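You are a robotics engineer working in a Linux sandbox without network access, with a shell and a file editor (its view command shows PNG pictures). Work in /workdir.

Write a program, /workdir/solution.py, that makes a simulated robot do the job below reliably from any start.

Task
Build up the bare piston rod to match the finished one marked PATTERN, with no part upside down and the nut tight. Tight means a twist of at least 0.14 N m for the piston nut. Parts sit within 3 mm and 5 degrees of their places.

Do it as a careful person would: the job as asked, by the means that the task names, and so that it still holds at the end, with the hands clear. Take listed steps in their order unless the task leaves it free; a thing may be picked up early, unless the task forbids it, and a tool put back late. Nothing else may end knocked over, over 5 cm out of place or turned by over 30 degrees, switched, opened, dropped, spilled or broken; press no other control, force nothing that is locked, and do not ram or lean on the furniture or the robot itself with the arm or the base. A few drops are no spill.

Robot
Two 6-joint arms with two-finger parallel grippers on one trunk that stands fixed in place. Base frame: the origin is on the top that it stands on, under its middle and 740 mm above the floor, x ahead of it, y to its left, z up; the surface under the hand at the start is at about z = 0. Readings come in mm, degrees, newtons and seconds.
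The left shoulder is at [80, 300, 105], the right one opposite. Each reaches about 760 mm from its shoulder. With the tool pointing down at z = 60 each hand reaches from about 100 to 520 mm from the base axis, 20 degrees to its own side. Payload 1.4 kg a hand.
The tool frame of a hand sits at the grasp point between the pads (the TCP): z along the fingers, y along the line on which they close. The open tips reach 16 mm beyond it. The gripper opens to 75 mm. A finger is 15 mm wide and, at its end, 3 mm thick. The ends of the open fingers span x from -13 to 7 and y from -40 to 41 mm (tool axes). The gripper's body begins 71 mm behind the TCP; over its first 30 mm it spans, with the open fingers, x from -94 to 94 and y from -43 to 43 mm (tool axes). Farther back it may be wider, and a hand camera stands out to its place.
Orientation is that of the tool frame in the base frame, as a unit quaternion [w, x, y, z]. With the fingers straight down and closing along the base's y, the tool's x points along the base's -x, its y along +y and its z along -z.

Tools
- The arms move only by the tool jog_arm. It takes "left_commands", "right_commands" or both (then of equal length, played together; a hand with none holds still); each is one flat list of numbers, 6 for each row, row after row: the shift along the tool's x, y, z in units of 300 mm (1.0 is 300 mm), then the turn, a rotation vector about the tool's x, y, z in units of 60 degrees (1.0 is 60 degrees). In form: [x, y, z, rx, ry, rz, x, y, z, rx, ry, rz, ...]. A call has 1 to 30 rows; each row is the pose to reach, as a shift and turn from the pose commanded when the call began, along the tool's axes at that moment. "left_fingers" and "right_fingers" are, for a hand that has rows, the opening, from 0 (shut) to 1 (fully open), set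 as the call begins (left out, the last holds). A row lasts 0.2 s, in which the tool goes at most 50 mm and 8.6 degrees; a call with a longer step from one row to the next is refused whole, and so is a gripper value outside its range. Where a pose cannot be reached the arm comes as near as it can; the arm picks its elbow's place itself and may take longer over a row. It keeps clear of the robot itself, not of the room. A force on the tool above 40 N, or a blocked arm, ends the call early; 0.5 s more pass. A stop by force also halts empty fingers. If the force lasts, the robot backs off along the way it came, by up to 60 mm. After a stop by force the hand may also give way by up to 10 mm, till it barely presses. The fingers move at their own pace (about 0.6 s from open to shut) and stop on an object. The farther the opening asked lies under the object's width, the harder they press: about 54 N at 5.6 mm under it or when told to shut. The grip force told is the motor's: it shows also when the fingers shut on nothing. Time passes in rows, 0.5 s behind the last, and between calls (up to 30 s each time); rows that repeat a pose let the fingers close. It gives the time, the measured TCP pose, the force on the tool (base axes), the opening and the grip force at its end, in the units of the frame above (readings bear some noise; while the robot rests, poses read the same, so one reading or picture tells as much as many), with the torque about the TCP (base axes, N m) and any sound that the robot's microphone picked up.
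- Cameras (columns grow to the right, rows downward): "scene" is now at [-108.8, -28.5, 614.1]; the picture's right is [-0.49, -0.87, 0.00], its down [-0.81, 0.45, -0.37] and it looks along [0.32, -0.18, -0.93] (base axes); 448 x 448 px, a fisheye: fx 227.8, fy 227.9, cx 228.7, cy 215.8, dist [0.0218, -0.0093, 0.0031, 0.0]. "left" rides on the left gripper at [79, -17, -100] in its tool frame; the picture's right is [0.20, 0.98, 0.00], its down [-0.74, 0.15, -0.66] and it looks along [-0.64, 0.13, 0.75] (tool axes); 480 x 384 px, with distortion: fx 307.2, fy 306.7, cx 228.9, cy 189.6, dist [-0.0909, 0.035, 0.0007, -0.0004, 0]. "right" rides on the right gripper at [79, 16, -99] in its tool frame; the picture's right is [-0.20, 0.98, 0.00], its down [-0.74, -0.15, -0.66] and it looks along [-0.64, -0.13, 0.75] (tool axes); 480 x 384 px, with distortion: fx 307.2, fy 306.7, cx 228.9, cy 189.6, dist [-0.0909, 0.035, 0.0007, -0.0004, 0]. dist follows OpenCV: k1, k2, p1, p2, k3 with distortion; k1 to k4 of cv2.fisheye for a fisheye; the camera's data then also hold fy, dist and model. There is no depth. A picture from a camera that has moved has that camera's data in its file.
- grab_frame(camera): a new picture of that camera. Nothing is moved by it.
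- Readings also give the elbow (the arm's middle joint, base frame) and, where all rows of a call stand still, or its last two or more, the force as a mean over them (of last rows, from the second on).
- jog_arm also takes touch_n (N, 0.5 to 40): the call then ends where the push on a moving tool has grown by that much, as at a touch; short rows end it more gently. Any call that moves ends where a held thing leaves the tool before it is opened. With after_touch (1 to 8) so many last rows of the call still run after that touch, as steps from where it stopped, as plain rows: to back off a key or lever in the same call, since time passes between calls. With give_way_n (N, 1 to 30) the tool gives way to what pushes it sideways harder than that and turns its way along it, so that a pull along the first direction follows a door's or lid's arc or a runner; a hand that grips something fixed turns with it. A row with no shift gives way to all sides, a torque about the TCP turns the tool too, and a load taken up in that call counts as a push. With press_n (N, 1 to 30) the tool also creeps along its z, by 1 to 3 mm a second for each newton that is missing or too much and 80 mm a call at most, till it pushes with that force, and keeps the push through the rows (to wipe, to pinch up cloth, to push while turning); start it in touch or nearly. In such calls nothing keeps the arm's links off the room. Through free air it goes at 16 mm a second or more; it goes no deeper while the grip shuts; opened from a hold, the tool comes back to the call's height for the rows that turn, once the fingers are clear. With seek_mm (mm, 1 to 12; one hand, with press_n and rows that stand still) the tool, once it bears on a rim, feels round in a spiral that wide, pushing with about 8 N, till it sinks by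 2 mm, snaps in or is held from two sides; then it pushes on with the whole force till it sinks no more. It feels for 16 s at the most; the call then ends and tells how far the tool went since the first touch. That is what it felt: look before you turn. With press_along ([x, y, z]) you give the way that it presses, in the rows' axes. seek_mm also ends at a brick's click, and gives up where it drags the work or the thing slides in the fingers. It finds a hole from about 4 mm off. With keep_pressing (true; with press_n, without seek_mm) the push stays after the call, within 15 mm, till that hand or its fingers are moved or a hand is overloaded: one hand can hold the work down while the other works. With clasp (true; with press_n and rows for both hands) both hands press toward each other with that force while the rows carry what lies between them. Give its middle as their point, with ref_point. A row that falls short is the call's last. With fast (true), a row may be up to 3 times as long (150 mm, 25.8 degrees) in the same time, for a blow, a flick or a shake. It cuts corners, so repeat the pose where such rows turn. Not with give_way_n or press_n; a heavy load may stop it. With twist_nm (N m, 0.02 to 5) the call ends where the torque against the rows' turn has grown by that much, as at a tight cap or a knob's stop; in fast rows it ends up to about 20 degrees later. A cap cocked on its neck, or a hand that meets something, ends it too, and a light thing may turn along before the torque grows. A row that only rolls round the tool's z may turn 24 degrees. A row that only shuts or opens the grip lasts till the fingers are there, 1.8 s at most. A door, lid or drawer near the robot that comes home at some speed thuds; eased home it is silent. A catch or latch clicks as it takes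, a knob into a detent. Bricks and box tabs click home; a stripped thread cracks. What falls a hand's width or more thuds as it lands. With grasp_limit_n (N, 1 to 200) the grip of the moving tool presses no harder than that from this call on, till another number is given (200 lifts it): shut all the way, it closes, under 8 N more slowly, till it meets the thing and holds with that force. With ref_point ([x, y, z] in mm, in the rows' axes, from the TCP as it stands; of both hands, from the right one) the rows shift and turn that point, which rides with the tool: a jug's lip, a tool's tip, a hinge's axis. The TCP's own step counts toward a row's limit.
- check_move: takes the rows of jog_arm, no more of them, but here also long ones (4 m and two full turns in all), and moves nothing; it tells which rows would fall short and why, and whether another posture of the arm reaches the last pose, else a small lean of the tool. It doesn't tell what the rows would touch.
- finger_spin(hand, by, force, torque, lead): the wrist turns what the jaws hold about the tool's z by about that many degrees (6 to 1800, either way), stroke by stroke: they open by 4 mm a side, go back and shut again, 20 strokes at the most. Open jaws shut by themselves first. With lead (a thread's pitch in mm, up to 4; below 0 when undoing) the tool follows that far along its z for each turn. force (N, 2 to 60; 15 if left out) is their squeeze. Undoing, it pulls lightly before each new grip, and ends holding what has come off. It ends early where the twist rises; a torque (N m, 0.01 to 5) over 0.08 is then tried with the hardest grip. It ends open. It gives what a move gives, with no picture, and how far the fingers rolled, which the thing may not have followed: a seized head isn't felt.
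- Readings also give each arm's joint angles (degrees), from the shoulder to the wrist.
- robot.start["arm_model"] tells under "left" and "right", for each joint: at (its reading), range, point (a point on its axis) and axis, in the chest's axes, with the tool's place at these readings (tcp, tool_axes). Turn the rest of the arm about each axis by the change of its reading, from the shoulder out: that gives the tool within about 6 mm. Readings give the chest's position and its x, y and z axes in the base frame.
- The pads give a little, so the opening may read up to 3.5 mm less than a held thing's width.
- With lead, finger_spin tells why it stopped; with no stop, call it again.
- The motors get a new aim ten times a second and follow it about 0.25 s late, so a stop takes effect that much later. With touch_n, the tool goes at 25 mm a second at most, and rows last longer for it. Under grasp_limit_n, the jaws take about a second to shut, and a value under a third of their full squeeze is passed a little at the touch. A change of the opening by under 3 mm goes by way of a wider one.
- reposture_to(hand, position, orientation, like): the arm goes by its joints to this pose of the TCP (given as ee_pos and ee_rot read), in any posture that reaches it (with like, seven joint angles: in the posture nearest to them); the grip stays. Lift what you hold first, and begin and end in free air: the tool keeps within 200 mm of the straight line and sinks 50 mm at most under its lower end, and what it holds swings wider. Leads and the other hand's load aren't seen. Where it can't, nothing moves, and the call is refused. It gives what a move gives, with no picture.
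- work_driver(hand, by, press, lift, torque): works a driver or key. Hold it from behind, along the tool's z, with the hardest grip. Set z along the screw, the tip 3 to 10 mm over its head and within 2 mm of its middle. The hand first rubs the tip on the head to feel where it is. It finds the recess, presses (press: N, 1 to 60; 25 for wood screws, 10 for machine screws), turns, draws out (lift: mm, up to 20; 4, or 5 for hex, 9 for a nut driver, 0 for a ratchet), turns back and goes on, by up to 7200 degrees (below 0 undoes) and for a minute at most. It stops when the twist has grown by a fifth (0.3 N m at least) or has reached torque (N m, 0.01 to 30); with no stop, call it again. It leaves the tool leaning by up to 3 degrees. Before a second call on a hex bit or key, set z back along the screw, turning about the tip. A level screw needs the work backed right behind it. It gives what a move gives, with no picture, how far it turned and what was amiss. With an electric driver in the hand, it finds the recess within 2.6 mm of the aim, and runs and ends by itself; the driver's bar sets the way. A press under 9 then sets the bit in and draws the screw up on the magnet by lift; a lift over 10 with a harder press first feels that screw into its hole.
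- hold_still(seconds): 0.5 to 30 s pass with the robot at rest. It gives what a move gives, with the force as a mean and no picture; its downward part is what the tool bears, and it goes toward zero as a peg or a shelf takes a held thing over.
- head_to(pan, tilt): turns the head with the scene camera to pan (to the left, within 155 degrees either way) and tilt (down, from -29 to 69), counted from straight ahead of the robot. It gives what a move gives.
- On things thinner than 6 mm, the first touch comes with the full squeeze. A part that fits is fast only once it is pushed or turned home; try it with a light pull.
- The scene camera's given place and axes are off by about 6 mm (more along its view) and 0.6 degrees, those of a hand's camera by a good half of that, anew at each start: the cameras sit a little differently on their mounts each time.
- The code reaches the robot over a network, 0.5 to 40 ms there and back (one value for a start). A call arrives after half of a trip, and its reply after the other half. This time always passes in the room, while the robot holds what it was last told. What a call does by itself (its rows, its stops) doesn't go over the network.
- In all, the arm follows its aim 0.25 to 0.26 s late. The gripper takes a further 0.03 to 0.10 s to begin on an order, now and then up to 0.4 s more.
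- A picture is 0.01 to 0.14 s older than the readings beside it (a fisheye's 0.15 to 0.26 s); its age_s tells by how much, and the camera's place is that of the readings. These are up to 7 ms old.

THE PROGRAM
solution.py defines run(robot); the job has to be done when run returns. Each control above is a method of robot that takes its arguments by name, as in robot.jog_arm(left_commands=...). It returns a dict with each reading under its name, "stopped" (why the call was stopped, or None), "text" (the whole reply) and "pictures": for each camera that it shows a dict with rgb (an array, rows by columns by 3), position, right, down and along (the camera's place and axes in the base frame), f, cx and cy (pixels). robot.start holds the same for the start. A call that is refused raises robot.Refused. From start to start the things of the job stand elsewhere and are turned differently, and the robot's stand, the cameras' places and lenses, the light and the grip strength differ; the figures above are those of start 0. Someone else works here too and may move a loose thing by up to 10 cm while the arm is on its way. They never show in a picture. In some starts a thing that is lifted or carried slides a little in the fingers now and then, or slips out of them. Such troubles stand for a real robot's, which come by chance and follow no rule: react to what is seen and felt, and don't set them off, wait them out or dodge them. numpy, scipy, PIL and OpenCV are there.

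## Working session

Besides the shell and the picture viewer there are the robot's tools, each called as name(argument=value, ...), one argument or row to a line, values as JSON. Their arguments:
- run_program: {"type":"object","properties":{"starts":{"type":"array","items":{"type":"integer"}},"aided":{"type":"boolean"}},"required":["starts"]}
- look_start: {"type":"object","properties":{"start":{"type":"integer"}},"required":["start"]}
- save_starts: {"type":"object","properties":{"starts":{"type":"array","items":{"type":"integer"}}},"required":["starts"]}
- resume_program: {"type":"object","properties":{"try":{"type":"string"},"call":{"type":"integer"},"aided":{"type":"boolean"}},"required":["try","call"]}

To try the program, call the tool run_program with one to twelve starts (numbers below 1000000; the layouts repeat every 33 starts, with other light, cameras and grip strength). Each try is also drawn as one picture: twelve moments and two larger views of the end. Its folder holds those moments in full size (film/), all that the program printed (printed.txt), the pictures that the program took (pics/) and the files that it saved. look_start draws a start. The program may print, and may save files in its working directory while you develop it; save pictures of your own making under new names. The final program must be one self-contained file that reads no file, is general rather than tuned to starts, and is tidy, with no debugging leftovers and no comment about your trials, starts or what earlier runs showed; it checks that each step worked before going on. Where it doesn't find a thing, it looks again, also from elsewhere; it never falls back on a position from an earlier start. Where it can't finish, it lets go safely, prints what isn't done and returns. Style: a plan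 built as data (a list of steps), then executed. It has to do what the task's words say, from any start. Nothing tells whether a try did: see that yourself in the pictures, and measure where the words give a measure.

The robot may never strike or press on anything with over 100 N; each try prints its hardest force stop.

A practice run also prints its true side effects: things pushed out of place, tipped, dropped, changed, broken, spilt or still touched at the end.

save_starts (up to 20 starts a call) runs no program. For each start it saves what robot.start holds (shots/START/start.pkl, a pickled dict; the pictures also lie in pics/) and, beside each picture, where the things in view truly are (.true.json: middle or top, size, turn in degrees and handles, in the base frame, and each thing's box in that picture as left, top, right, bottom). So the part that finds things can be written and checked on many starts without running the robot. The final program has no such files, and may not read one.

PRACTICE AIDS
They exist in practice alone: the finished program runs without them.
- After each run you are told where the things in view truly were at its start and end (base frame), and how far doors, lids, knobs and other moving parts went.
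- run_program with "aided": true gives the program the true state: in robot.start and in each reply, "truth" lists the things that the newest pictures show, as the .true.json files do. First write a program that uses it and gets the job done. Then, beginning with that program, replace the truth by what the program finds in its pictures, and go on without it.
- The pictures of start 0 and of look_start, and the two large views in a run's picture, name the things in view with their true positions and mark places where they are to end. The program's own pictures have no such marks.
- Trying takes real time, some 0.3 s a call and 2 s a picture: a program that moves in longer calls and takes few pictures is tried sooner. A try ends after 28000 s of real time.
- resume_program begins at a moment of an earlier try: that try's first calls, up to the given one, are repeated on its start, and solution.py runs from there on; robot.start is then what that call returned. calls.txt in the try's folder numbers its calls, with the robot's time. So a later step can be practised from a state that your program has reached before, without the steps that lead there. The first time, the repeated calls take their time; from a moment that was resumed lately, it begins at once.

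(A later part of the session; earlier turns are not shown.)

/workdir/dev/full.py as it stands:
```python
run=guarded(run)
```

View /workdir/dev/m.png

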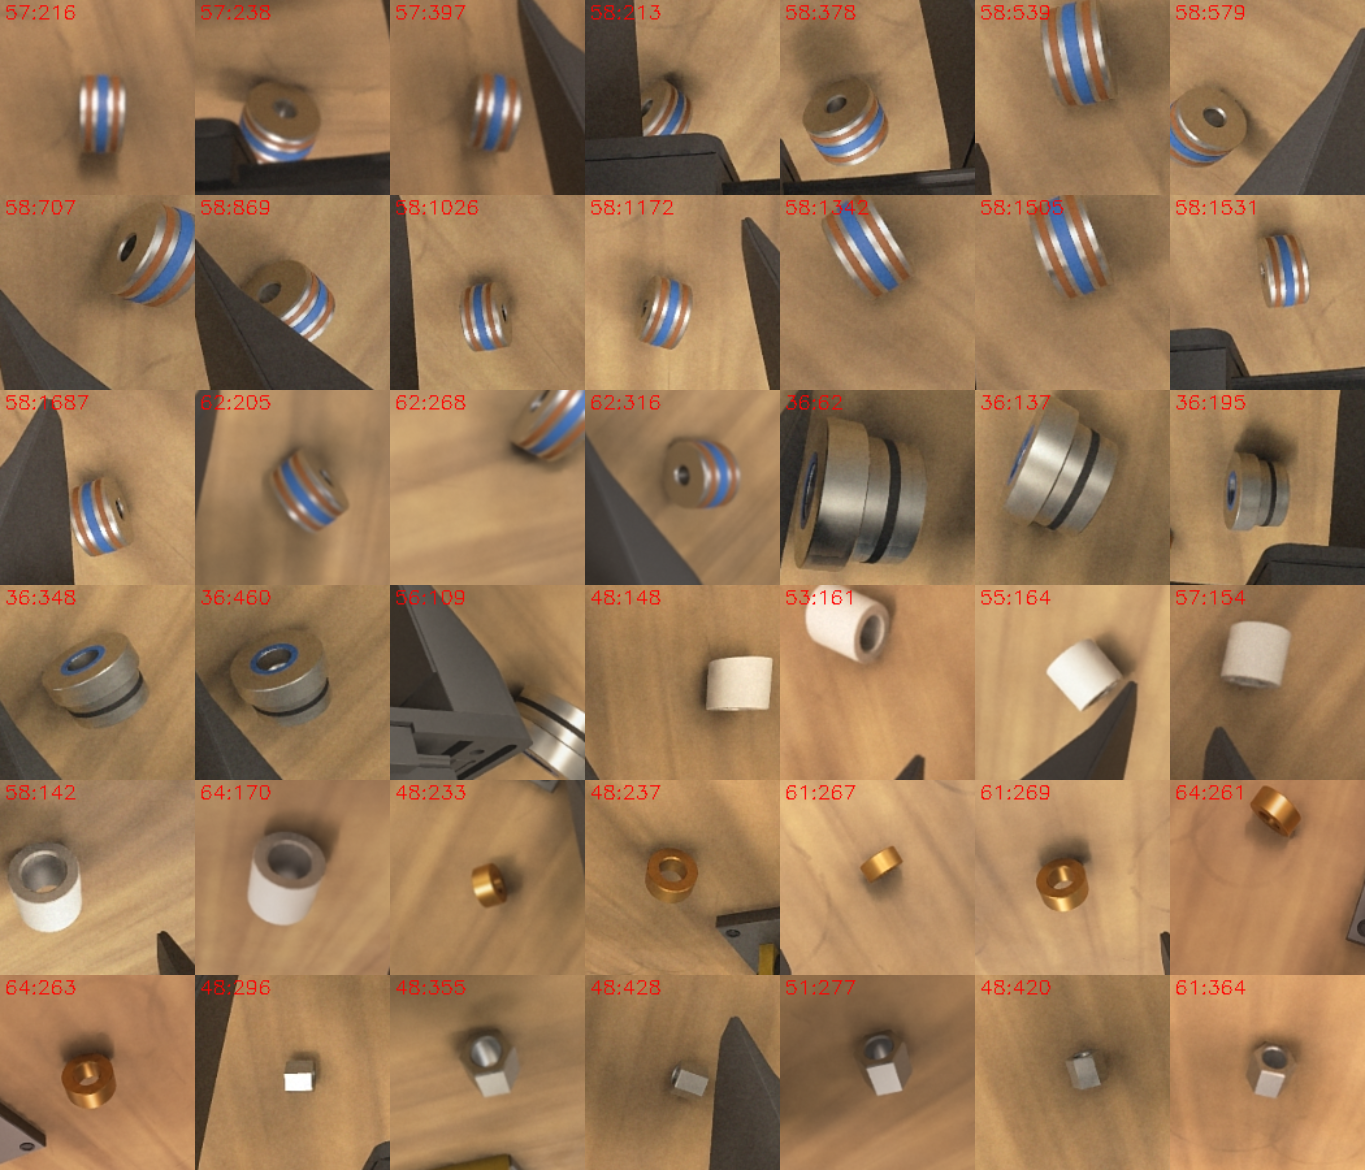

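```bash
cd /workdir && wc -l src/*.py dev/harness.py dev/full.py && cat src/p1_geometry.py src/p2_vision.py
```

```text
  101 src/p1_geometry.py
  303 src/p2_vision.py
   85 src/p2b_stand.py
  102 src/p2c_parts.py
   69 src/p3_arm.py
  336 src/p4_motion.py
  192 src/p5_survey.py
  267 src/p6_skills.py
  251 src/p7_rod.py
   77 src/p8_plan.py
   50 dev/harness.py
    1 dev/full.py
 1834 total
"""Build up the bare piston rod to match the one marked PATTERN.

Lengths are in mm and angles in degrees. A pose is a 4 x 4 matrix in the base
frame. The arms' readings are some degrees off, so each arm is first calibrated
on the rod's stand, and all poses here are true ones unless they are named read.
"""
import itertools
from dataclasses import dataclass, field

import cv2
import numpy as np
from scipy.optimize import least_squares
from scipy.sparse.csgraph import dijkstra
from scipy.spatial import ConvexHull
from scipy.spatial.transform import Rotation

UP = np.array([0.0, 0.0, 1.0])
SIDES = ("left", "right")


class Trouble(Exception):
    """A step did not work out; it may be tried again."""


class NoWay(Trouble):
    """No clear way leads to a pose; nothing has moved."""


# ------------------------------------------------------------------ geometry

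def unit(v):
    v = np.asarray(v, float)
    return v / np.maximum(np.linalg.norm(v, axis=-1, keepdims=True), 1e-12)


def angle(a, b):
    return float(np.degrees(np.arccos(np.clip(unit(a) @ unit(b), -1, 1))))


def wrap(a, period=360.0):
    return (a + period / 2) % period - period / 2


def shift(x=0.0, y=0.0, z=0.0):
    """Translations; the arguments may be arrays."""
    x, y, z = np.broadcast_arrays(x, y, z)
    T = np.tile(np.eye(4), x.shape + (1, 1))
    T[..., 0, 3], T[..., 1, 3], T[..., 2, 3] = x, y, z
    return T


def turn(axis, degrees):
    """Rotations about "x", "y" or "z"; the angle may be an array."""
    a = np.radians(np.asarray(degrees, float))
    i, j = {"x": (1, 2), "y": (2, 0), "z": (0, 1)}[axis]
    T = np.tile(np.eye(4), a.shape + (1, 1))
    T[..., i, i] = T[..., j, j] = np.cos(a)
    T[..., j, i], T[..., i, j] = np.sin(a), -np.sin(a)
    return T


def inv(T):
    return np.linalg.inv(T)


def apply(T, points):
    return np.asarray(points, float) @ T[:3, :3].T + T[:3, 3]


def to_pose(x):
    """The pose of a shift and a rotation vector."""
    T = shift(*x[:3])
    T[:3, :3] = Rotation.from_rotvec(x[3:6], degrees=True).as_matrix()
    return T


def to_vector(T):
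    return np.concatenate([T[..., :3, 3], Rotation.from_matrix(T[..., :3, :3]).as_rotvec(degrees=True)], -1)


def swing(a, b):
    """The least rotation that takes direction a to direction b."""
    return to_pose(np.r_[0, 0, 0, unit(np.cross(a, b) + 1e-9 * np.cross(a, [0.6, 0.8, 0])) * angle(a, b)])


def heading(T):
    return float(np.degrees(np.arctan2(T[1, 0], T[0, 0])))


def aim(azimuth, pitch):
    """A hand that closes level and points `pitch` ahead of straight down, its camera underneath."""
    return turn("z", azimuth) @ turn("y", 180.0 - np.asarray(pitch))


def line_of(a, b, step=8.0):
    """Poses on the straight way from a to b, without a."""
    x = to_vector(inv(a) @ b)
    n = max(1, int(np.ceil(max(np.linalg.norm(x[:3]), 2 * np.linalg.norm(x[3:])) / step)))
    return np.array([a @ to_pose(x * (k + 1) / n) for k in range(n)])


# ------------------------------------------------------- cameras and outlines

BORDER = 120


class View:
    """A picture with its camera's lens and pose."""

    def __init__(self, picture, pose=None):
        self.rgb = np.ascontiguousarray(picture["rgb"])
        self.size = np.array(self.rgb.shape[1::-1])
        self.given_pose = shift(*picture["position"])
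        axes = np.array([picture["right"], picture["down"], picture["along"]]).T
        self.given_pose[:3, :3] = Rotation.from_matrix(axes).as_matrix()
        self.pose = self.given_pose if pose is None else pose
        self.focal = np.array([picture["f"], picture["fy"]])
        self.centre = np.array([picture["cx"], picture["cy"]])
        self.k = np.array(picture["dist"], float)
        self.fisheye = picture["model"] == "fisheye"
        self.blocked = np.zeros(self.rgb.shape[:2], np.uint8)
        smooth = cv2.GaussianBlur(self.rgb.astype(np.float32), (0, 0), 0.6)
        r, g, b = cv2.split(smooth)
        opponent = np.dstack([(r + g + b) / 3, r - b, g - (r + b) / 2])
        self.gradient = [cv2.Sobel(opponent, cv2.CV_32F, i, 1 - i, scale=1 / 8) for i in (1, 0)]
        self.screens = []
        self._strokes = None

    def project(self, points, frame=np.eye(4)):
        """Pixels of points that are given in `frame`."""
        x, y, z = np.moveaxis(apply(inv(self.pose) @ frame, points), -1, 0)
        k = self.k
        if self.fisheye:
            r = np.maximum(np.hypot(x, y), 1e-9)
            t = np.arctan2(r, z)
            gain = t * np.polyval([k[3], k[2], k[1], k[0], 1], t * t) / r
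            return np.stack([x * gain, y * gain], -1) * self.focal + self.centre
        x, y = (np.clip(c / np.maximum(z, 1e-3), -3, 3) for c in (x, y))
        r2 = x * x + y * y
        gain = np.polyval([k[4], k[1], k[0], 1], r2)
        return np.stack([x * gain + 2 * k[2] * x * y + k[3] * (r2 + 2 * x * x),
                         y * gain + 2 * k[3] * x * y + k[2] * (r2 + 2 * y * y)], -1) * self.focal + self.centre

    def rays(self, pixels):
        """Directions, in the base frame, in which these pixels look."""
        matrix = np.array([[self.focal[0], 0, self.centre[0]], [0, self.focal[1], self.centre[1]], [0, 0, 1]])
        undistort = cv2.fisheye.undistortPoints if self.fisheye else cv2.undistortPoints
        flat = undistort(np.reshape(pixels, (-1, 1, 2)).astype(float), matrix, self.k).reshape(-1, 2)
        return unit(np.c_[flat, np.ones(len(flat))]) @ self.pose[:3, :3].T

    def at_height(self, pixels, z):
        rays = self.rays(pixels)
        return self.pose[:3, 3] + rays * (z - self.pose[2, 3]) / np.minimum(rays[:, 2:], -1e-3)

    def frames(self, pixels):
        return np.all((pixels > 3) & (pixels < self.size - 4), -1)

    def shows(self, pixels):
        u, v = np.moveaxis(np.clip(np.round(pixels), 0, self.size - 1).astype(int), -1, 0)
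        return self.frames(pixels) & (self.blocked[v, u] == 0)

    def cover(self, corners, frame, margin):
        """Leave out the pixels behind a convex body."""
        hull = cv2.convexHull(np.round(self.project(corners, frame)).astype(np.int32))
        cv2.polylines(cv2.fillConvexPoly(self.blocked, hull, 1), [hull], True, 1, 2 * margin + 1)

    def cover_balls(self, centres, radii):
        for centre, radius in zip(apply(inv(self.pose), centres), radii):
            if centre[2] > 0.45 * np.linalg.norm(centre) > 0.5 * radius:
                self.cover(np.c_[polygon(radius, 12), np.zeros(12)], self.pose @ shift(*centre) @ swing(UP, centre), 0)

    def strokes(self):
        """For each of eight directions, how much each pixel looks like an edge across it; with an empty border."""
        if self._strokes is None:
            gx, gy = self.gradient
            maps = []
            for a in np.arange(8) * np.pi / 8:
                across = np.linalg.norm(gx * np.cos(a) + gy * np.sin(a), axis=2)
                along = np.linalg.norm(gy * np.cos(a) - gx * np.sin(a), axis=2)
                edge = np.clip((across - 1.2 * along) / 12, 0, 1).astype(np.float32)
                maps.append(cv2.GaussianBlur(edge, (0, 0), 1.2) - 0.7 * cv2.GaussianBlur(edge, (0, 0), 5))
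            self._strokes = np.pad(maps, ((0, 0), (BORDER, BORDER), (BORDER, BORDER)))
        return self._strokes


def sample(image, pixels, how=cv2.INTER_CUBIC):
    grid = pixels.reshape(len(pixels), -1, 2).astype(np.float32)
    return cv2.remap(image, grid[..., 0], grid[..., 1], how).reshape(pixels.shape[:-1] + image.shape[2:])


def polygon(radius, corners):
    t = np.linspace(0, 2 * np.pi, corners, endpoint=False)
    return radius * np.c_[np.cos(t), np.sin(t)]


class Shape:
    """Upright prisms and cylinders, with points along the edges that a camera sees on them."""

    def __init__(self, step):
        self.step = step
        self.points, self.tangents = np.zeros((0, 3)), np.zeros((0, 3))
        self.solids, self.barrels = [], []
        self.bore = None

    def _add(self, points, tangents):
        self.points = np.r_[self.points, points]
        self.tangents = np.r_[self.tangents, np.broadcast_to(tangents, points.shape)]
        return self

    def _spaced(self, a, b):
        n = max(2, round(float(np.linalg.norm(np.subtract(b, a))) / self.step))
        return np.linspace(a, b, n + 1)[1:-1]

    def line(self, a, b):
        return self._add(self._spaced(a, b), unit(np.subtract(b, a)))

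    def circle(self, radius, z, x=0.0, y=0.0):
        ring = polygon(1, max(10, round(2 * np.pi * radius / self.step)))
        return self._add(np.c_[radius * ring, 0 * ring[:, 0]] + [x, y, z], np.c_[-ring[:, 1], ring[:, 0], 0 * ring[:, 0]])

    def solid(self, outline, z0, z1):
        outline = np.array(outline, float)
        side = np.roll(outline, -1, 0) - outline
        normals = unit(np.c_[side[:, 1], -side[:, 0], 0 * side[:, 0]])
        self.solids.append((np.r_[normals, [UP, -UP]], np.r_[(normals[:, :2] * outline).sum(1), z1, -z0]))
        return self

    def hull(self, corners):
        planes = ConvexHull(corners).equations
        self.solids.append((planes[:, :3], -planes[:, 3]))
        return self

    def prism(self, outline, z0, z1):
        for a, b in zip(outline, np.roll(outline, -1, 0)):
            self.line([*a, z0], [*b, z0]).line([*a, z1], [*b, z1]).line([*a, z0], [*a, z1])
        return self.solid(outline, z0, z1)

    def box(self, x0, x1, y0, y1, z0, z1):
        return self.prism([(x0, y0), (x1, y0), (x1, y1), (x0, y1)], z0, z1)

    def cylinder(self, radius, z0, z1, rims=(True, True), chamfer=0.0):
        for z in itertools.compress((z0, z1), rims):
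            self.circle(radius - chamfer, z)
        self.barrels.append((radius, self._spaced(z0, z1)))
        return self.solid(polygon(radius, 24), z0, z1)

    def bored(self, radius, mouth, half):
        """A bore from -half to half. From each end, its near mouth shows with radius `mouth`, its far one bare."""
        self.bore = radius, mouth, half
        return self

    def hides(self, eye, points, margin=0.5):
        hidden = np.zeros(len(points), bool)
        for normals, limits in self.solids:
            rate = (points - eye) @ normals.T
            t = (limits - margin - normals @ eye) / np.where(np.abs(rate) < 1e-9, 1e-9, rate)
            hidden |= np.where(rate < 0, t, 0).max(1).clip(0) < np.where(rate >= 0, t, 1).min(1).clip(None, 1)
        if self.bore:
            radius, _, half = self.bore
            rays = points - eye
            t = ((np.array([[half], [-half]]) - eye[2]) / (rays[:, 2] + 1e-9)).clip(0, 1)
            hidden &= np.linalg.norm(eye[:2] + t[..., None] * rays[:, :2], axis=2).max(0) > radius + margin
        return hidden

    def edges(self, eye):
        points, tangents = [self.points], [self.tangents]
        for radius, heights in self.barrels:
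            half = np.arccos(min(radius / max(np.hypot(*eye[:2]), 1e-6), 1))
            for a in np.arctan2(eye[1], eye[0]) + np.array([-half, half]):
                points.append(np.outer(heights, UP) + [radius * np.cos(a), radius * np.sin(a), 0])
                tangents.append(np.tile(UP, (len(heights), 1)))
        if self.bore:
            radius, mouth, half = self.bore
            ends = Shape(self.step).circle(mouth, np.copysign(half, eye[2])).circle(radius, np.copysign(half - 1, -eye[2]))
            points.append(ends.points)
            tangents.append(ends.tangents)
        points, tangents = np.vstack(points), np.vstack(tangents)
        seen = ~self.hides(eye, points)
        return points[seen], tangents[seen]


def outline_in(view, shape, pose, screens=()):
    """The shape's visible edge points, their pixels and the edges' normals in the picture."""
    eye = view.pose[:3, 3]
    points, tangents = shape.edges(apply(inv(pose), eye))
    for screen, where in [*screens, *view.screens]:
        seen = ~screen.hides(apply(inv(where), eye), apply(inv(where) @ pose, points), margin=-1.0)
        points, tangents = points[seen], tangents[seen]
    pixels = view.project(points, pose)
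    along = unit(view.project(points + 0.1 * tangents, pose) - pixels)
    return points, pixels, np.c_[-along[:, 1], along[:, 0]]


def uncrowded(view, pose, points, pixels, normals):
    """An outline without the edges that run close beside nearer ones, and would be mistaken for them."""
    depth, apart = apply(inv(view.pose) @ pose, points)[:, 2], pixels - pixels[:, None]
    across = np.abs((apart * normals[:, None]).sum(2))
    beside = (across < 3) & ((apart ** 2).sum(2) - across ** 2 < 12) & (np.abs(normals @ normals.T) > 0.9)
    alone = ~(beside & (depth < depth[:, None] - 2)).any(1)
    return points[alone], pixels[alone], normals[alone]


def nearest_edges(view, pixels, normals, reach):
    """How far along each normal the likeliest edge lies, and how distinct it is (0 to 1)."""
    steps = np.arange(-reach - 0.25, reach + 0.26, 0.25)
    along = np.c_[normals[:, 1], -normals[:, 0]]
    grid = (pixels[:, None, None] + steps[:, None, None] * normals[:, None, None]
            + np.array([-1.0, 0, 1])[:, None] * along[:, None, None])
    gx, gy = (sample(g, grid).mean(2) for g in view.gradient)
    strength, skew = (np.linalg.norm(gx * d[:, 0, None, None] + gy * d[:, 1, None, None], axis=2) for d in (normals, along))
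    before, here, after = strength[:, :-2], strength[:, 1:-1], strength[:, 2:]
    peak = (here >= before) & (here > after) & (skew[:, 1:-1] < 0.6 * here)
    score = peak * np.minimum(here, 25) * np.exp(-(steps[1:-1] / reach) ** 2)
    best = np.arange(len(pixels)), score.argmax(1)
    a, b, c = before[best], here[best], after[best]
    offsets = steps[1:-1][best[1]] + 0.25 * np.clip(0.5 * (a - c) / np.minimum(a - 2 * b + c, -1e-6), -1, 1)
    return offsets, np.clip((b - 1.5) / 6, 0, 1) * (score[best] > 0)


def best_shift(view, pixels, normals, reach):
    """The shift in the picture that lays an outline best on its edges, and the score."""
    maps, size = view.strokes(), 2 * reach + 1
    directions = np.round(np.arctan2(normals[:, 1], normals[:, 0]) * 8 / np.pi).astype(int) % 8
    near = np.all((pixels > -reach) & (pixels < view.size + reach - 1), 1)
    total = np.zeros((size, size), np.float32)
    for (u, v), d in zip(np.round(pixels[near]).astype(int) + BORDER - reach, directions[near]):
        total += maps[d, v:v + size, u:u + size]
    row, column = np.unravel_index(total.argmax(), total.shape)
    return np.array([column, row], float) - reach, float(total.max()) / max(len(pixels), 1)


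@dataclass
class Fit:
    pose: np.ndarray
    quality: float = 0.0                # share of the visible outline that lies on an edge
    seen: float = 0.0                   # share of the outline that lies in the pictures
    support: float = 0.0                # outline points on an edge, less a share of those that are not
    covariance: np.ndarray = None       # of the pose, in the shape's own frame


def fit_edges(views, shape, pose, spread, reaches=(4, 3, 2, 1.5, 1.5), screens=(), prior=None):
    """Refine a pose on the pictures' edges; `spread` is how far it may lie from `prior`, per base axis."""
    prior = pose if prior is None else prior
    scaled = np.kron(np.eye(2), prior[:3, :3]) / np.array(spread)[:, None]
    stiffness = scaled.T @ scaled
    nudges = [to_pose(0.01 * e) for e in np.eye(6)]
    for reach in reaches:
        slopes, offsets, weights, count = [], [], [], 0
        for view in views:
            outline = outline_in(view, shape, pose, screens)
            points, pixels, normals = uncrowded(view, pose, *outline) if shape.bore else outline
            count += len(points)
            shown = view.frames(pixels)
            if shown.any():
                points, pixels, normals = points[shown], pixels[shown], normals[shown]
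                slopes.append(np.stack([((view.project(points, pose @ n) - pixels) * normals).sum(1) / 0.01
                                        for n in nudges], 1))
                found = nearest_edges(view, pixels, normals, reach)
                offsets.append(found[0])
                weights.append(found[1])
        if not slopes:
            return Fit(pose)
        J, offsets, weights = np.vstack(slopes), np.concatenate(offsets), np.concatenate(weights)
        x, pull = np.zeros(6), stiffness @ to_vector(inv(pose) @ prior)
        for scale in (reach, reach / 2, reach / 3):
            w = weights / (1 + ((offsets - J @ x) / scale) ** 2) ** 2
            information = J.T @ (J * w[:, None]) + stiffness
            x = np.linalg.solve(information, J.T @ (w * offsets) + pull)
        pose = pose @ to_pose(x)
    misses = np.abs(offsets - J @ x) / 0.8
    return Fit(pose, float(np.mean(weights * (misses < 1))), len(weights) / count,
               float(np.sum(weights * np.exp(-misses ** 2) - 0.2)), inv(information))


def closure(view, shape, pose):
    """How well the weakest of the four sides of an outline lies on edges; they are counted from the shape's axis."""
    _, pixels, normals = outline_in(view, shape, pose)
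    middle, ahead = view.project([[0, 0, 0], [0, 0, 1]], pose)
    axis = unit(ahead - middle)
    axes = np.array([axis, [-axis[1], axis[0]]])
    places, facing = (pixels - middle) @ axes.T, np.abs(normals @ axes.T)
    offsets, weights = nearest_edges(view, pixels, normals, 1.5)
    good = weights * (np.abs(offsets) < 1) * view.shows(pixels)
    sides = [(facing[:, k] > 0.75) & (s * places[:, k] > 0.5 * np.max(s * places[:, k])) for k in (0, 1) for s in (1, -1)]
    return min(good[side].sum() / max(side.sum(), 3) for side in sides)


def about(point, rotation):
    return shift(*point) @ rotation @ shift(*np.negative(point))


def search(view, shape, pose, reach, rolls=(0,), depths=(0,), screens=()):
    """Turn a pose about the camera till the shape's outline lies best on the picture's edges."""
    best, camera = (-1.0, pose), view.pose
    for roll, depth in itertools.product(rolls, depths):
        moved = camera @ shift(z=depth) @ turn("z", roll) @ inv(camera) @ pose
        _, pixels, normals = outline_in(view, shape, moved, screens)
        if len(pixels):
            offset, score = best_shift(view, pixels, normals, reach)
            if score > best[0]:
                best = score, about(camera[:3, 3], swing(*view.rays(pixels.mean(0) + [[0, 0], offset]))) @ moved
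    return best[1]
```

```bash
cd /workdir && cat src/p2b_stand.py src/p2c_parts.py
```

```text
# ------------------------------------------------------------------ the stands

COLLAR_TOP, SHOULDER, THREAD_FOOT, ROD_TOP = 52.0, 142.0, 178.0, 194.0


def plate_shape(step):
    shape = Shape(step).box(-40, 40, -50, 50, 0, 9.5)
    for x, y in itertools.product((-31, 31), (-41, 41)):
        shape.circle(5, 9.5, x, y)
    return shape


def stand_shape(step, seated=()):
    shape = plate_shape(step).box(-19, -9, -20, 20, 9.5, 41.7).box(9, 19, -20, 20, 9.5, 41.7)
    shape.solid([(-9, -15), (9, -15), (9, 15), (-9, 15)], 11, 43).solid([(-24, -7), (24, -7), (24, 7), (-24, 7)], 19, 33)
    shape.cylinder(14.8, 43.8, 51.1).cylinder(9.9, 51.1, 140).cylinder(6.5, 140, THREAD_FOOT, (False, False))
    for part in seated:
        part.added_to(shape, part.seat)
    shape.step = step / 3
    return shape.cylinder(5.6, THREAD_FOOT, ROD_TOP, (False, True), chamfer=0.5)


class TableMap:
    """A picture laid flat at some height, as colours relative to the table's wood."""

    def __init__(self, view, z, low=(-120, -660), high=(760, 600), step=2.0):
        self.low, self.step = np.array(low, float), step
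        x, y = np.meshgrid(*(np.arange(a, b, step) for a, b in zip(low, high)), indexing="ij")
        pixels = view.project(np.dstack([x, y, np.full_like(x, z)]))
        self.shown = view.shows(pixels)
        r, g, b = cv2.split(np.log(sample(view.rgb, pixels).astype(np.float32) + 8))
        layers = np.dstack([(r + g + b) / 3, r - b, g - b])
        wood = self.shown & (r - b > 0.35) & (r - g > 0.1)
        typical = np.median(layers[wood], 0) if wood.any() else np.array([4.8, 0.7, 0.4])
        self.light = layers[..., 0] - typical[0]
        self.grey = np.clip(1 - layers[..., 1] / typical[1], -1, 1) * self.shown
        self.yellow = np.clip((layers[..., 2] - typical[2] - 0.2) / 0.3, 0, 1) * self.shown

    def mean(self, layer, region, size):
        """The mean of a layer around each cell, over the offsets where region(x, y) holds."""
        offsets = np.arange(-round(size / self.step), round(size / self.step) + 1) * self.step
        kernel = region(*np.meshgrid(offsets, offsets, indexing="ij")).astype(np.float32)
        return cv2.filter2D(layer.astype(np.float32), -1, kernel / kernel.sum())

    def roundness(self, layers, radius, order=1):
        """How well a circle around each cell follows a rise outward in the layers (order 2: a rise or a fall)."""
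        offsets = np.arange(-round((radius + 4) / self.step), round((radius + 4) / self.step) + 1) * self.step
        spoke = offsets[:, None] + 1j * offsets
        kernel = np.exp(-((abs(spoke) - radius) / 1.5) ** 2)
        kernel = kernel / kernel.sum() * np.exp(1j * order * np.angle(spoke))
        slopes = [np.gradient(cv2.GaussianBlur(np.float32(layer), (0, 0), 0.7), self.step) for layer in layers]
        slopes = np.array([(gx + 1j * gy) ** order for gx, gy in slopes])
        votes = slopes.sum(0) / (abs(slopes).sum(0) + (0.02 if order == 1 else 0.015 ** 2)) * self.shown
        return sum(cv2.filter2D(np.float32(f(votes)), -1, np.float32(f(kernel))) for f in (np.real, np.imag)).clip(0)

    def peak(self, score):
        cell = np.unravel_index(score.argmax(), score.shape)
        return float(score[cell]), self.low + self.step * np.array(cell)


def patch(yaw, x0, x1, half_width):
    c, s = np.cos(np.radians(yaw)), np.sin(np.radians(yaw))
    return lambda x, y: (c * x + s * y >= x0) & (c * x + s * y <= x1) & (np.abs(c * y - s * x) <= half_width)


def find_stands(view):
    """Rough poses of the bare stand and of the one with the yellow PATTERN sign."""
    floor, raised = TableMap(view, 10, step=3.0), TableMap(view, 26, step=3.0)
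    grey = np.clip(floor.grey, 0, 0.7) / 0.7
    bare, marked = [], []
    for yaw in range(-84, 90, 6):
        plate, core, rim = patch(yaw, -37, 37, 47), patch(yaw, -26, 40, 26), patch(yaw, -54, 54, 64)
        margin = patch(yaw, -43, 43, 53)
        inside = floor.mean(grey * (floor.light < 0.1), lambda x, y: plate(x, y) & ~core(x, y), 70)
        outside = floor.mean(grey, lambda x, y: rim(x, y) & ~margin(x, y), 90)
        clevis = raised.mean(raised.yellow, patch(yaw, -22, 22, 20), 35)
        sign = raised.mean(raised.yellow, patch(yaw, -58, -36, 46), 80)
        bare.append((*floor.peak((inside - outside) * np.minimum(clevis / 0.15, 1) - sign), yaw))
        marked.append((*floor.peak(sign * np.minimum(inside / 0.2, 1) + 0.3 * (inside - outside)), yaw))
    found = [max(candidates, key=lambda c: c[0]) for candidates in (bare, marked)]
    if min(score for score, _, _ in found) < 0.45:
        raise Trouble("the two stands are not both in view")
    return [shift(*place) @ turn("z", yaw) for _, place, yaw in found]


# ------------------------------------------------------------------- the parts

class Part:
    """A part with a bore. Its frame lies in its middle, with z up as it sits on the rod."""

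    def __init__(self, name, steps, bore, mouth, foot, pinch, flats=False, lines=(), chamfer=0.4):
        """`steps` are (radius, height) from below; `foot` is the height of its lower face on the rod."""
        self.name, self.flats, self.pinch, self.chamfer = name, flats, pinch, chamfer
        self.height = sum(height for _, height in steps)
        self.radius = max(radius for radius, _ in steps)
        self.width = 2 * steps[-1][0] * (np.cos(np.pi / 6) if flats else 1)
        self.hole = (bore + mouth) / 2
        self.seat = foot + self.height / 2
        self.ledge = SHOULDER if bore > 10 else THREAD_FOOT if bore > 6.5 else ROD_TOP
        levels = np.cumsum([0] + [height for _, height in steps]) - self.height / 2
        self.steps = [(radius, z0, z1) for (radius, _), z0, z1 in zip(steps, levels, levels[1:])]
        self.shape = self.added_to(Shape(1.2 if flats else 2), 0).bored(bore, mouth, self.height / 2)
        for radius, z in lines:
            self.shape.circle(radius, z)
        self.spins = turn("z", [0, 20, -20] if flats else [0])
        self.on_end = [shift(z=self.height / 2) @ turn("x", flip) for flip in (0, 180)[:len(steps)]]
        tilted = turn("y", 90 + np.degrees(np.arctan2(steps[0][0] - steps[-1][0], steps[-1][1])))
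        self.on_side = shift(z=-apply(tilted, [self.width / 2, 0, self.height / 2])[2]) @ tilted @ turn("z", 30 * flats)

    def added_to(self, shape, z):
        for index, (radius, z0, z1) in enumerate(self.steps):
            if self.flats:
                shape.prism(polygon(radius - self.chamfer, 6), z + z0, z + z1)
            else:
                shape.cylinder(radius, z + z0, z + z1, (index == 0, True), chamfer=self.chamfer)
        return shape

    def block(self, pose):
        lean = np.hypot(*pose[:2, 2])
        half = lean * self.height / 2 * (lean > 0.3)
        along = shift(*pose[:3, 3]) @ turn("z", heading(pose[:, [2]]))
        return block(along, half=(half, 0), radius=self.radius, z=(0, 2 * pose[2, 3]))

    def balls(self):
        """Balls that cover the part, in its own frame."""
        size = min(6.0, self.height / 2)
        rim = polygon(self.radius - size * 0.8, 4 + int(self.radius / 4))
        return np.array([(x, y, z, size * 1.2) for x, y in rim for z in {size - self.height / 2, self.height / 2 - size}])


GLAND = Part("gland", [(27, 14), (23, 22)], 10.2, 11.6, foot=52, pinch=(15, 3), lines=[(14, -18), (23, 4.6), (23, 8.7)])
TUBE = Part("stop tube", [(17, 30)], 10.4, 10.4, foot=88, pinch=(6.5, 2), chamfer=0)
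PISTON = Part("piston", [(23, 26)], 6.8, 8.0, foot=142, pinch=(7, 2), lines=[(23, z) for z in (-10.4, -6, -4, 4, 6, 10.4)])
RING = Part("cushion ring", [(13, 12)], 6.8, 7.4, foot=168, pinch=(5, 10))
NUT = Part("nut", [(10.95, 18)], 6.0, 6.7, foot=180, pinch=(6, 7), flats=True)
PARTS = (GLAND, TUBE, PISTON, RING, NUT)


def sightings(view):
    """Where a picture seems to show parts standing on the table: (score, part, top's middle), best first."""
    corners = view.at_height(np.array([[0, 0], [0, 1], [1, 0], [1, 1]]) * view.size, 0)[:, :2]
    low, high = np.array([(-120, -720), (680, 520)])
    if not view.fisheye:
        low, high = np.maximum(low, corners.min(0) - 40), np.minimum(high, corners.max(0) + 40)
    found = []
    for part in PARTS if np.all(high - low > 80) else ():
        table = TableMap(view, part.height, low, high)
        radius = part.radius * (0.94 if part.flats else 1)
        hole = table.roundness([table.light], part.hole + 1.5 * (part is GLAND))
        if part is RING:
            face = table.mean(table.grey * (table.light < 0.3), lambda x, y: np.abs(np.hypot(x, y) - 10) < 2, radius)
            score = np.cbrt(table.roundness([table.light, table.grey], radius, 2) * hole ** 2) * np.clip(1.5 - face / 0.3, 0, 1)
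        else:
            score = np.sqrt(np.max([table.roundness([-table.grey], r) for r in {radius, part.width / 2}], 0) * hole)
        for cell in np.argwhere((score == cv2.dilate(score, np.ones((11, 11)))) & (score > 0.42)):
            found.append((float(score[tuple(cell)]), part, np.r_[table.low + table.step * cell, part.height]))
    return sorted(found, key=lambda sighting: -sighting[0])


def fit_on_table(view, part, starts):
    return max((fit_edges([view], part.shape, start, (5, 5, 2, 0.4, 0.4, 15), (3, 2, 1.5, 1.5)) for start in starts),
               key=lambda fit: fit.quality)


def standing(view, part, top):
    """The best fit of a part that stands on the table with its top about there."""
    return fit_on_table(view, part, [shift(*top[:2]) @ stance @ spin for stance in part.on_end for spin in part.spins])


def slid_to_edges(view, part, pose, reach):
    """A pose on the table, shifted so that the part's outline lies best on the picture's edges; with the score."""
    offset, score = best_shift(view, *outline_in(view, part.shape, pose)[1:], reach)
    return score, shift(*view.at_height(view.project(pose[:3, 3]) + offset, pose[2, 3])[0] - pose[:3, 3]) @ pose


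def lying(view, part, allowed):
    """The likeliest fits of a part on its side, anywhere in the picture where allowed(points) holds."""
    pixels = np.array(list(itertools.product(*(np.arange(45, size - 30, 65) for size in view.size))))
    spots = view.at_height(pixels[view.shows(pixels)], part.on_side[2, 3])
    candidates = [slid_to_edges(view, part, shift(*spot[:2]) @ turn("z", yaw) @ part.on_side, 36)
                  for spot in spots if np.linalg.norm(spot - view.pose[:3, 3]) < 360
                  for yaw in range(0, 180 * len(part.on_end), 12)]
    poses = (pose for _, pose in sorted(candidates, key=lambda candidate: -candidate[0]) if allowed(pose[:3, 3]))
    fits = [fit_on_table(view, part, [pose]) for pose in itertools.islice(poses, 16)]
    return [fit for fit in fits if fit.seen > 0.8 and allowed(fit.pose[:3, 3])]
```

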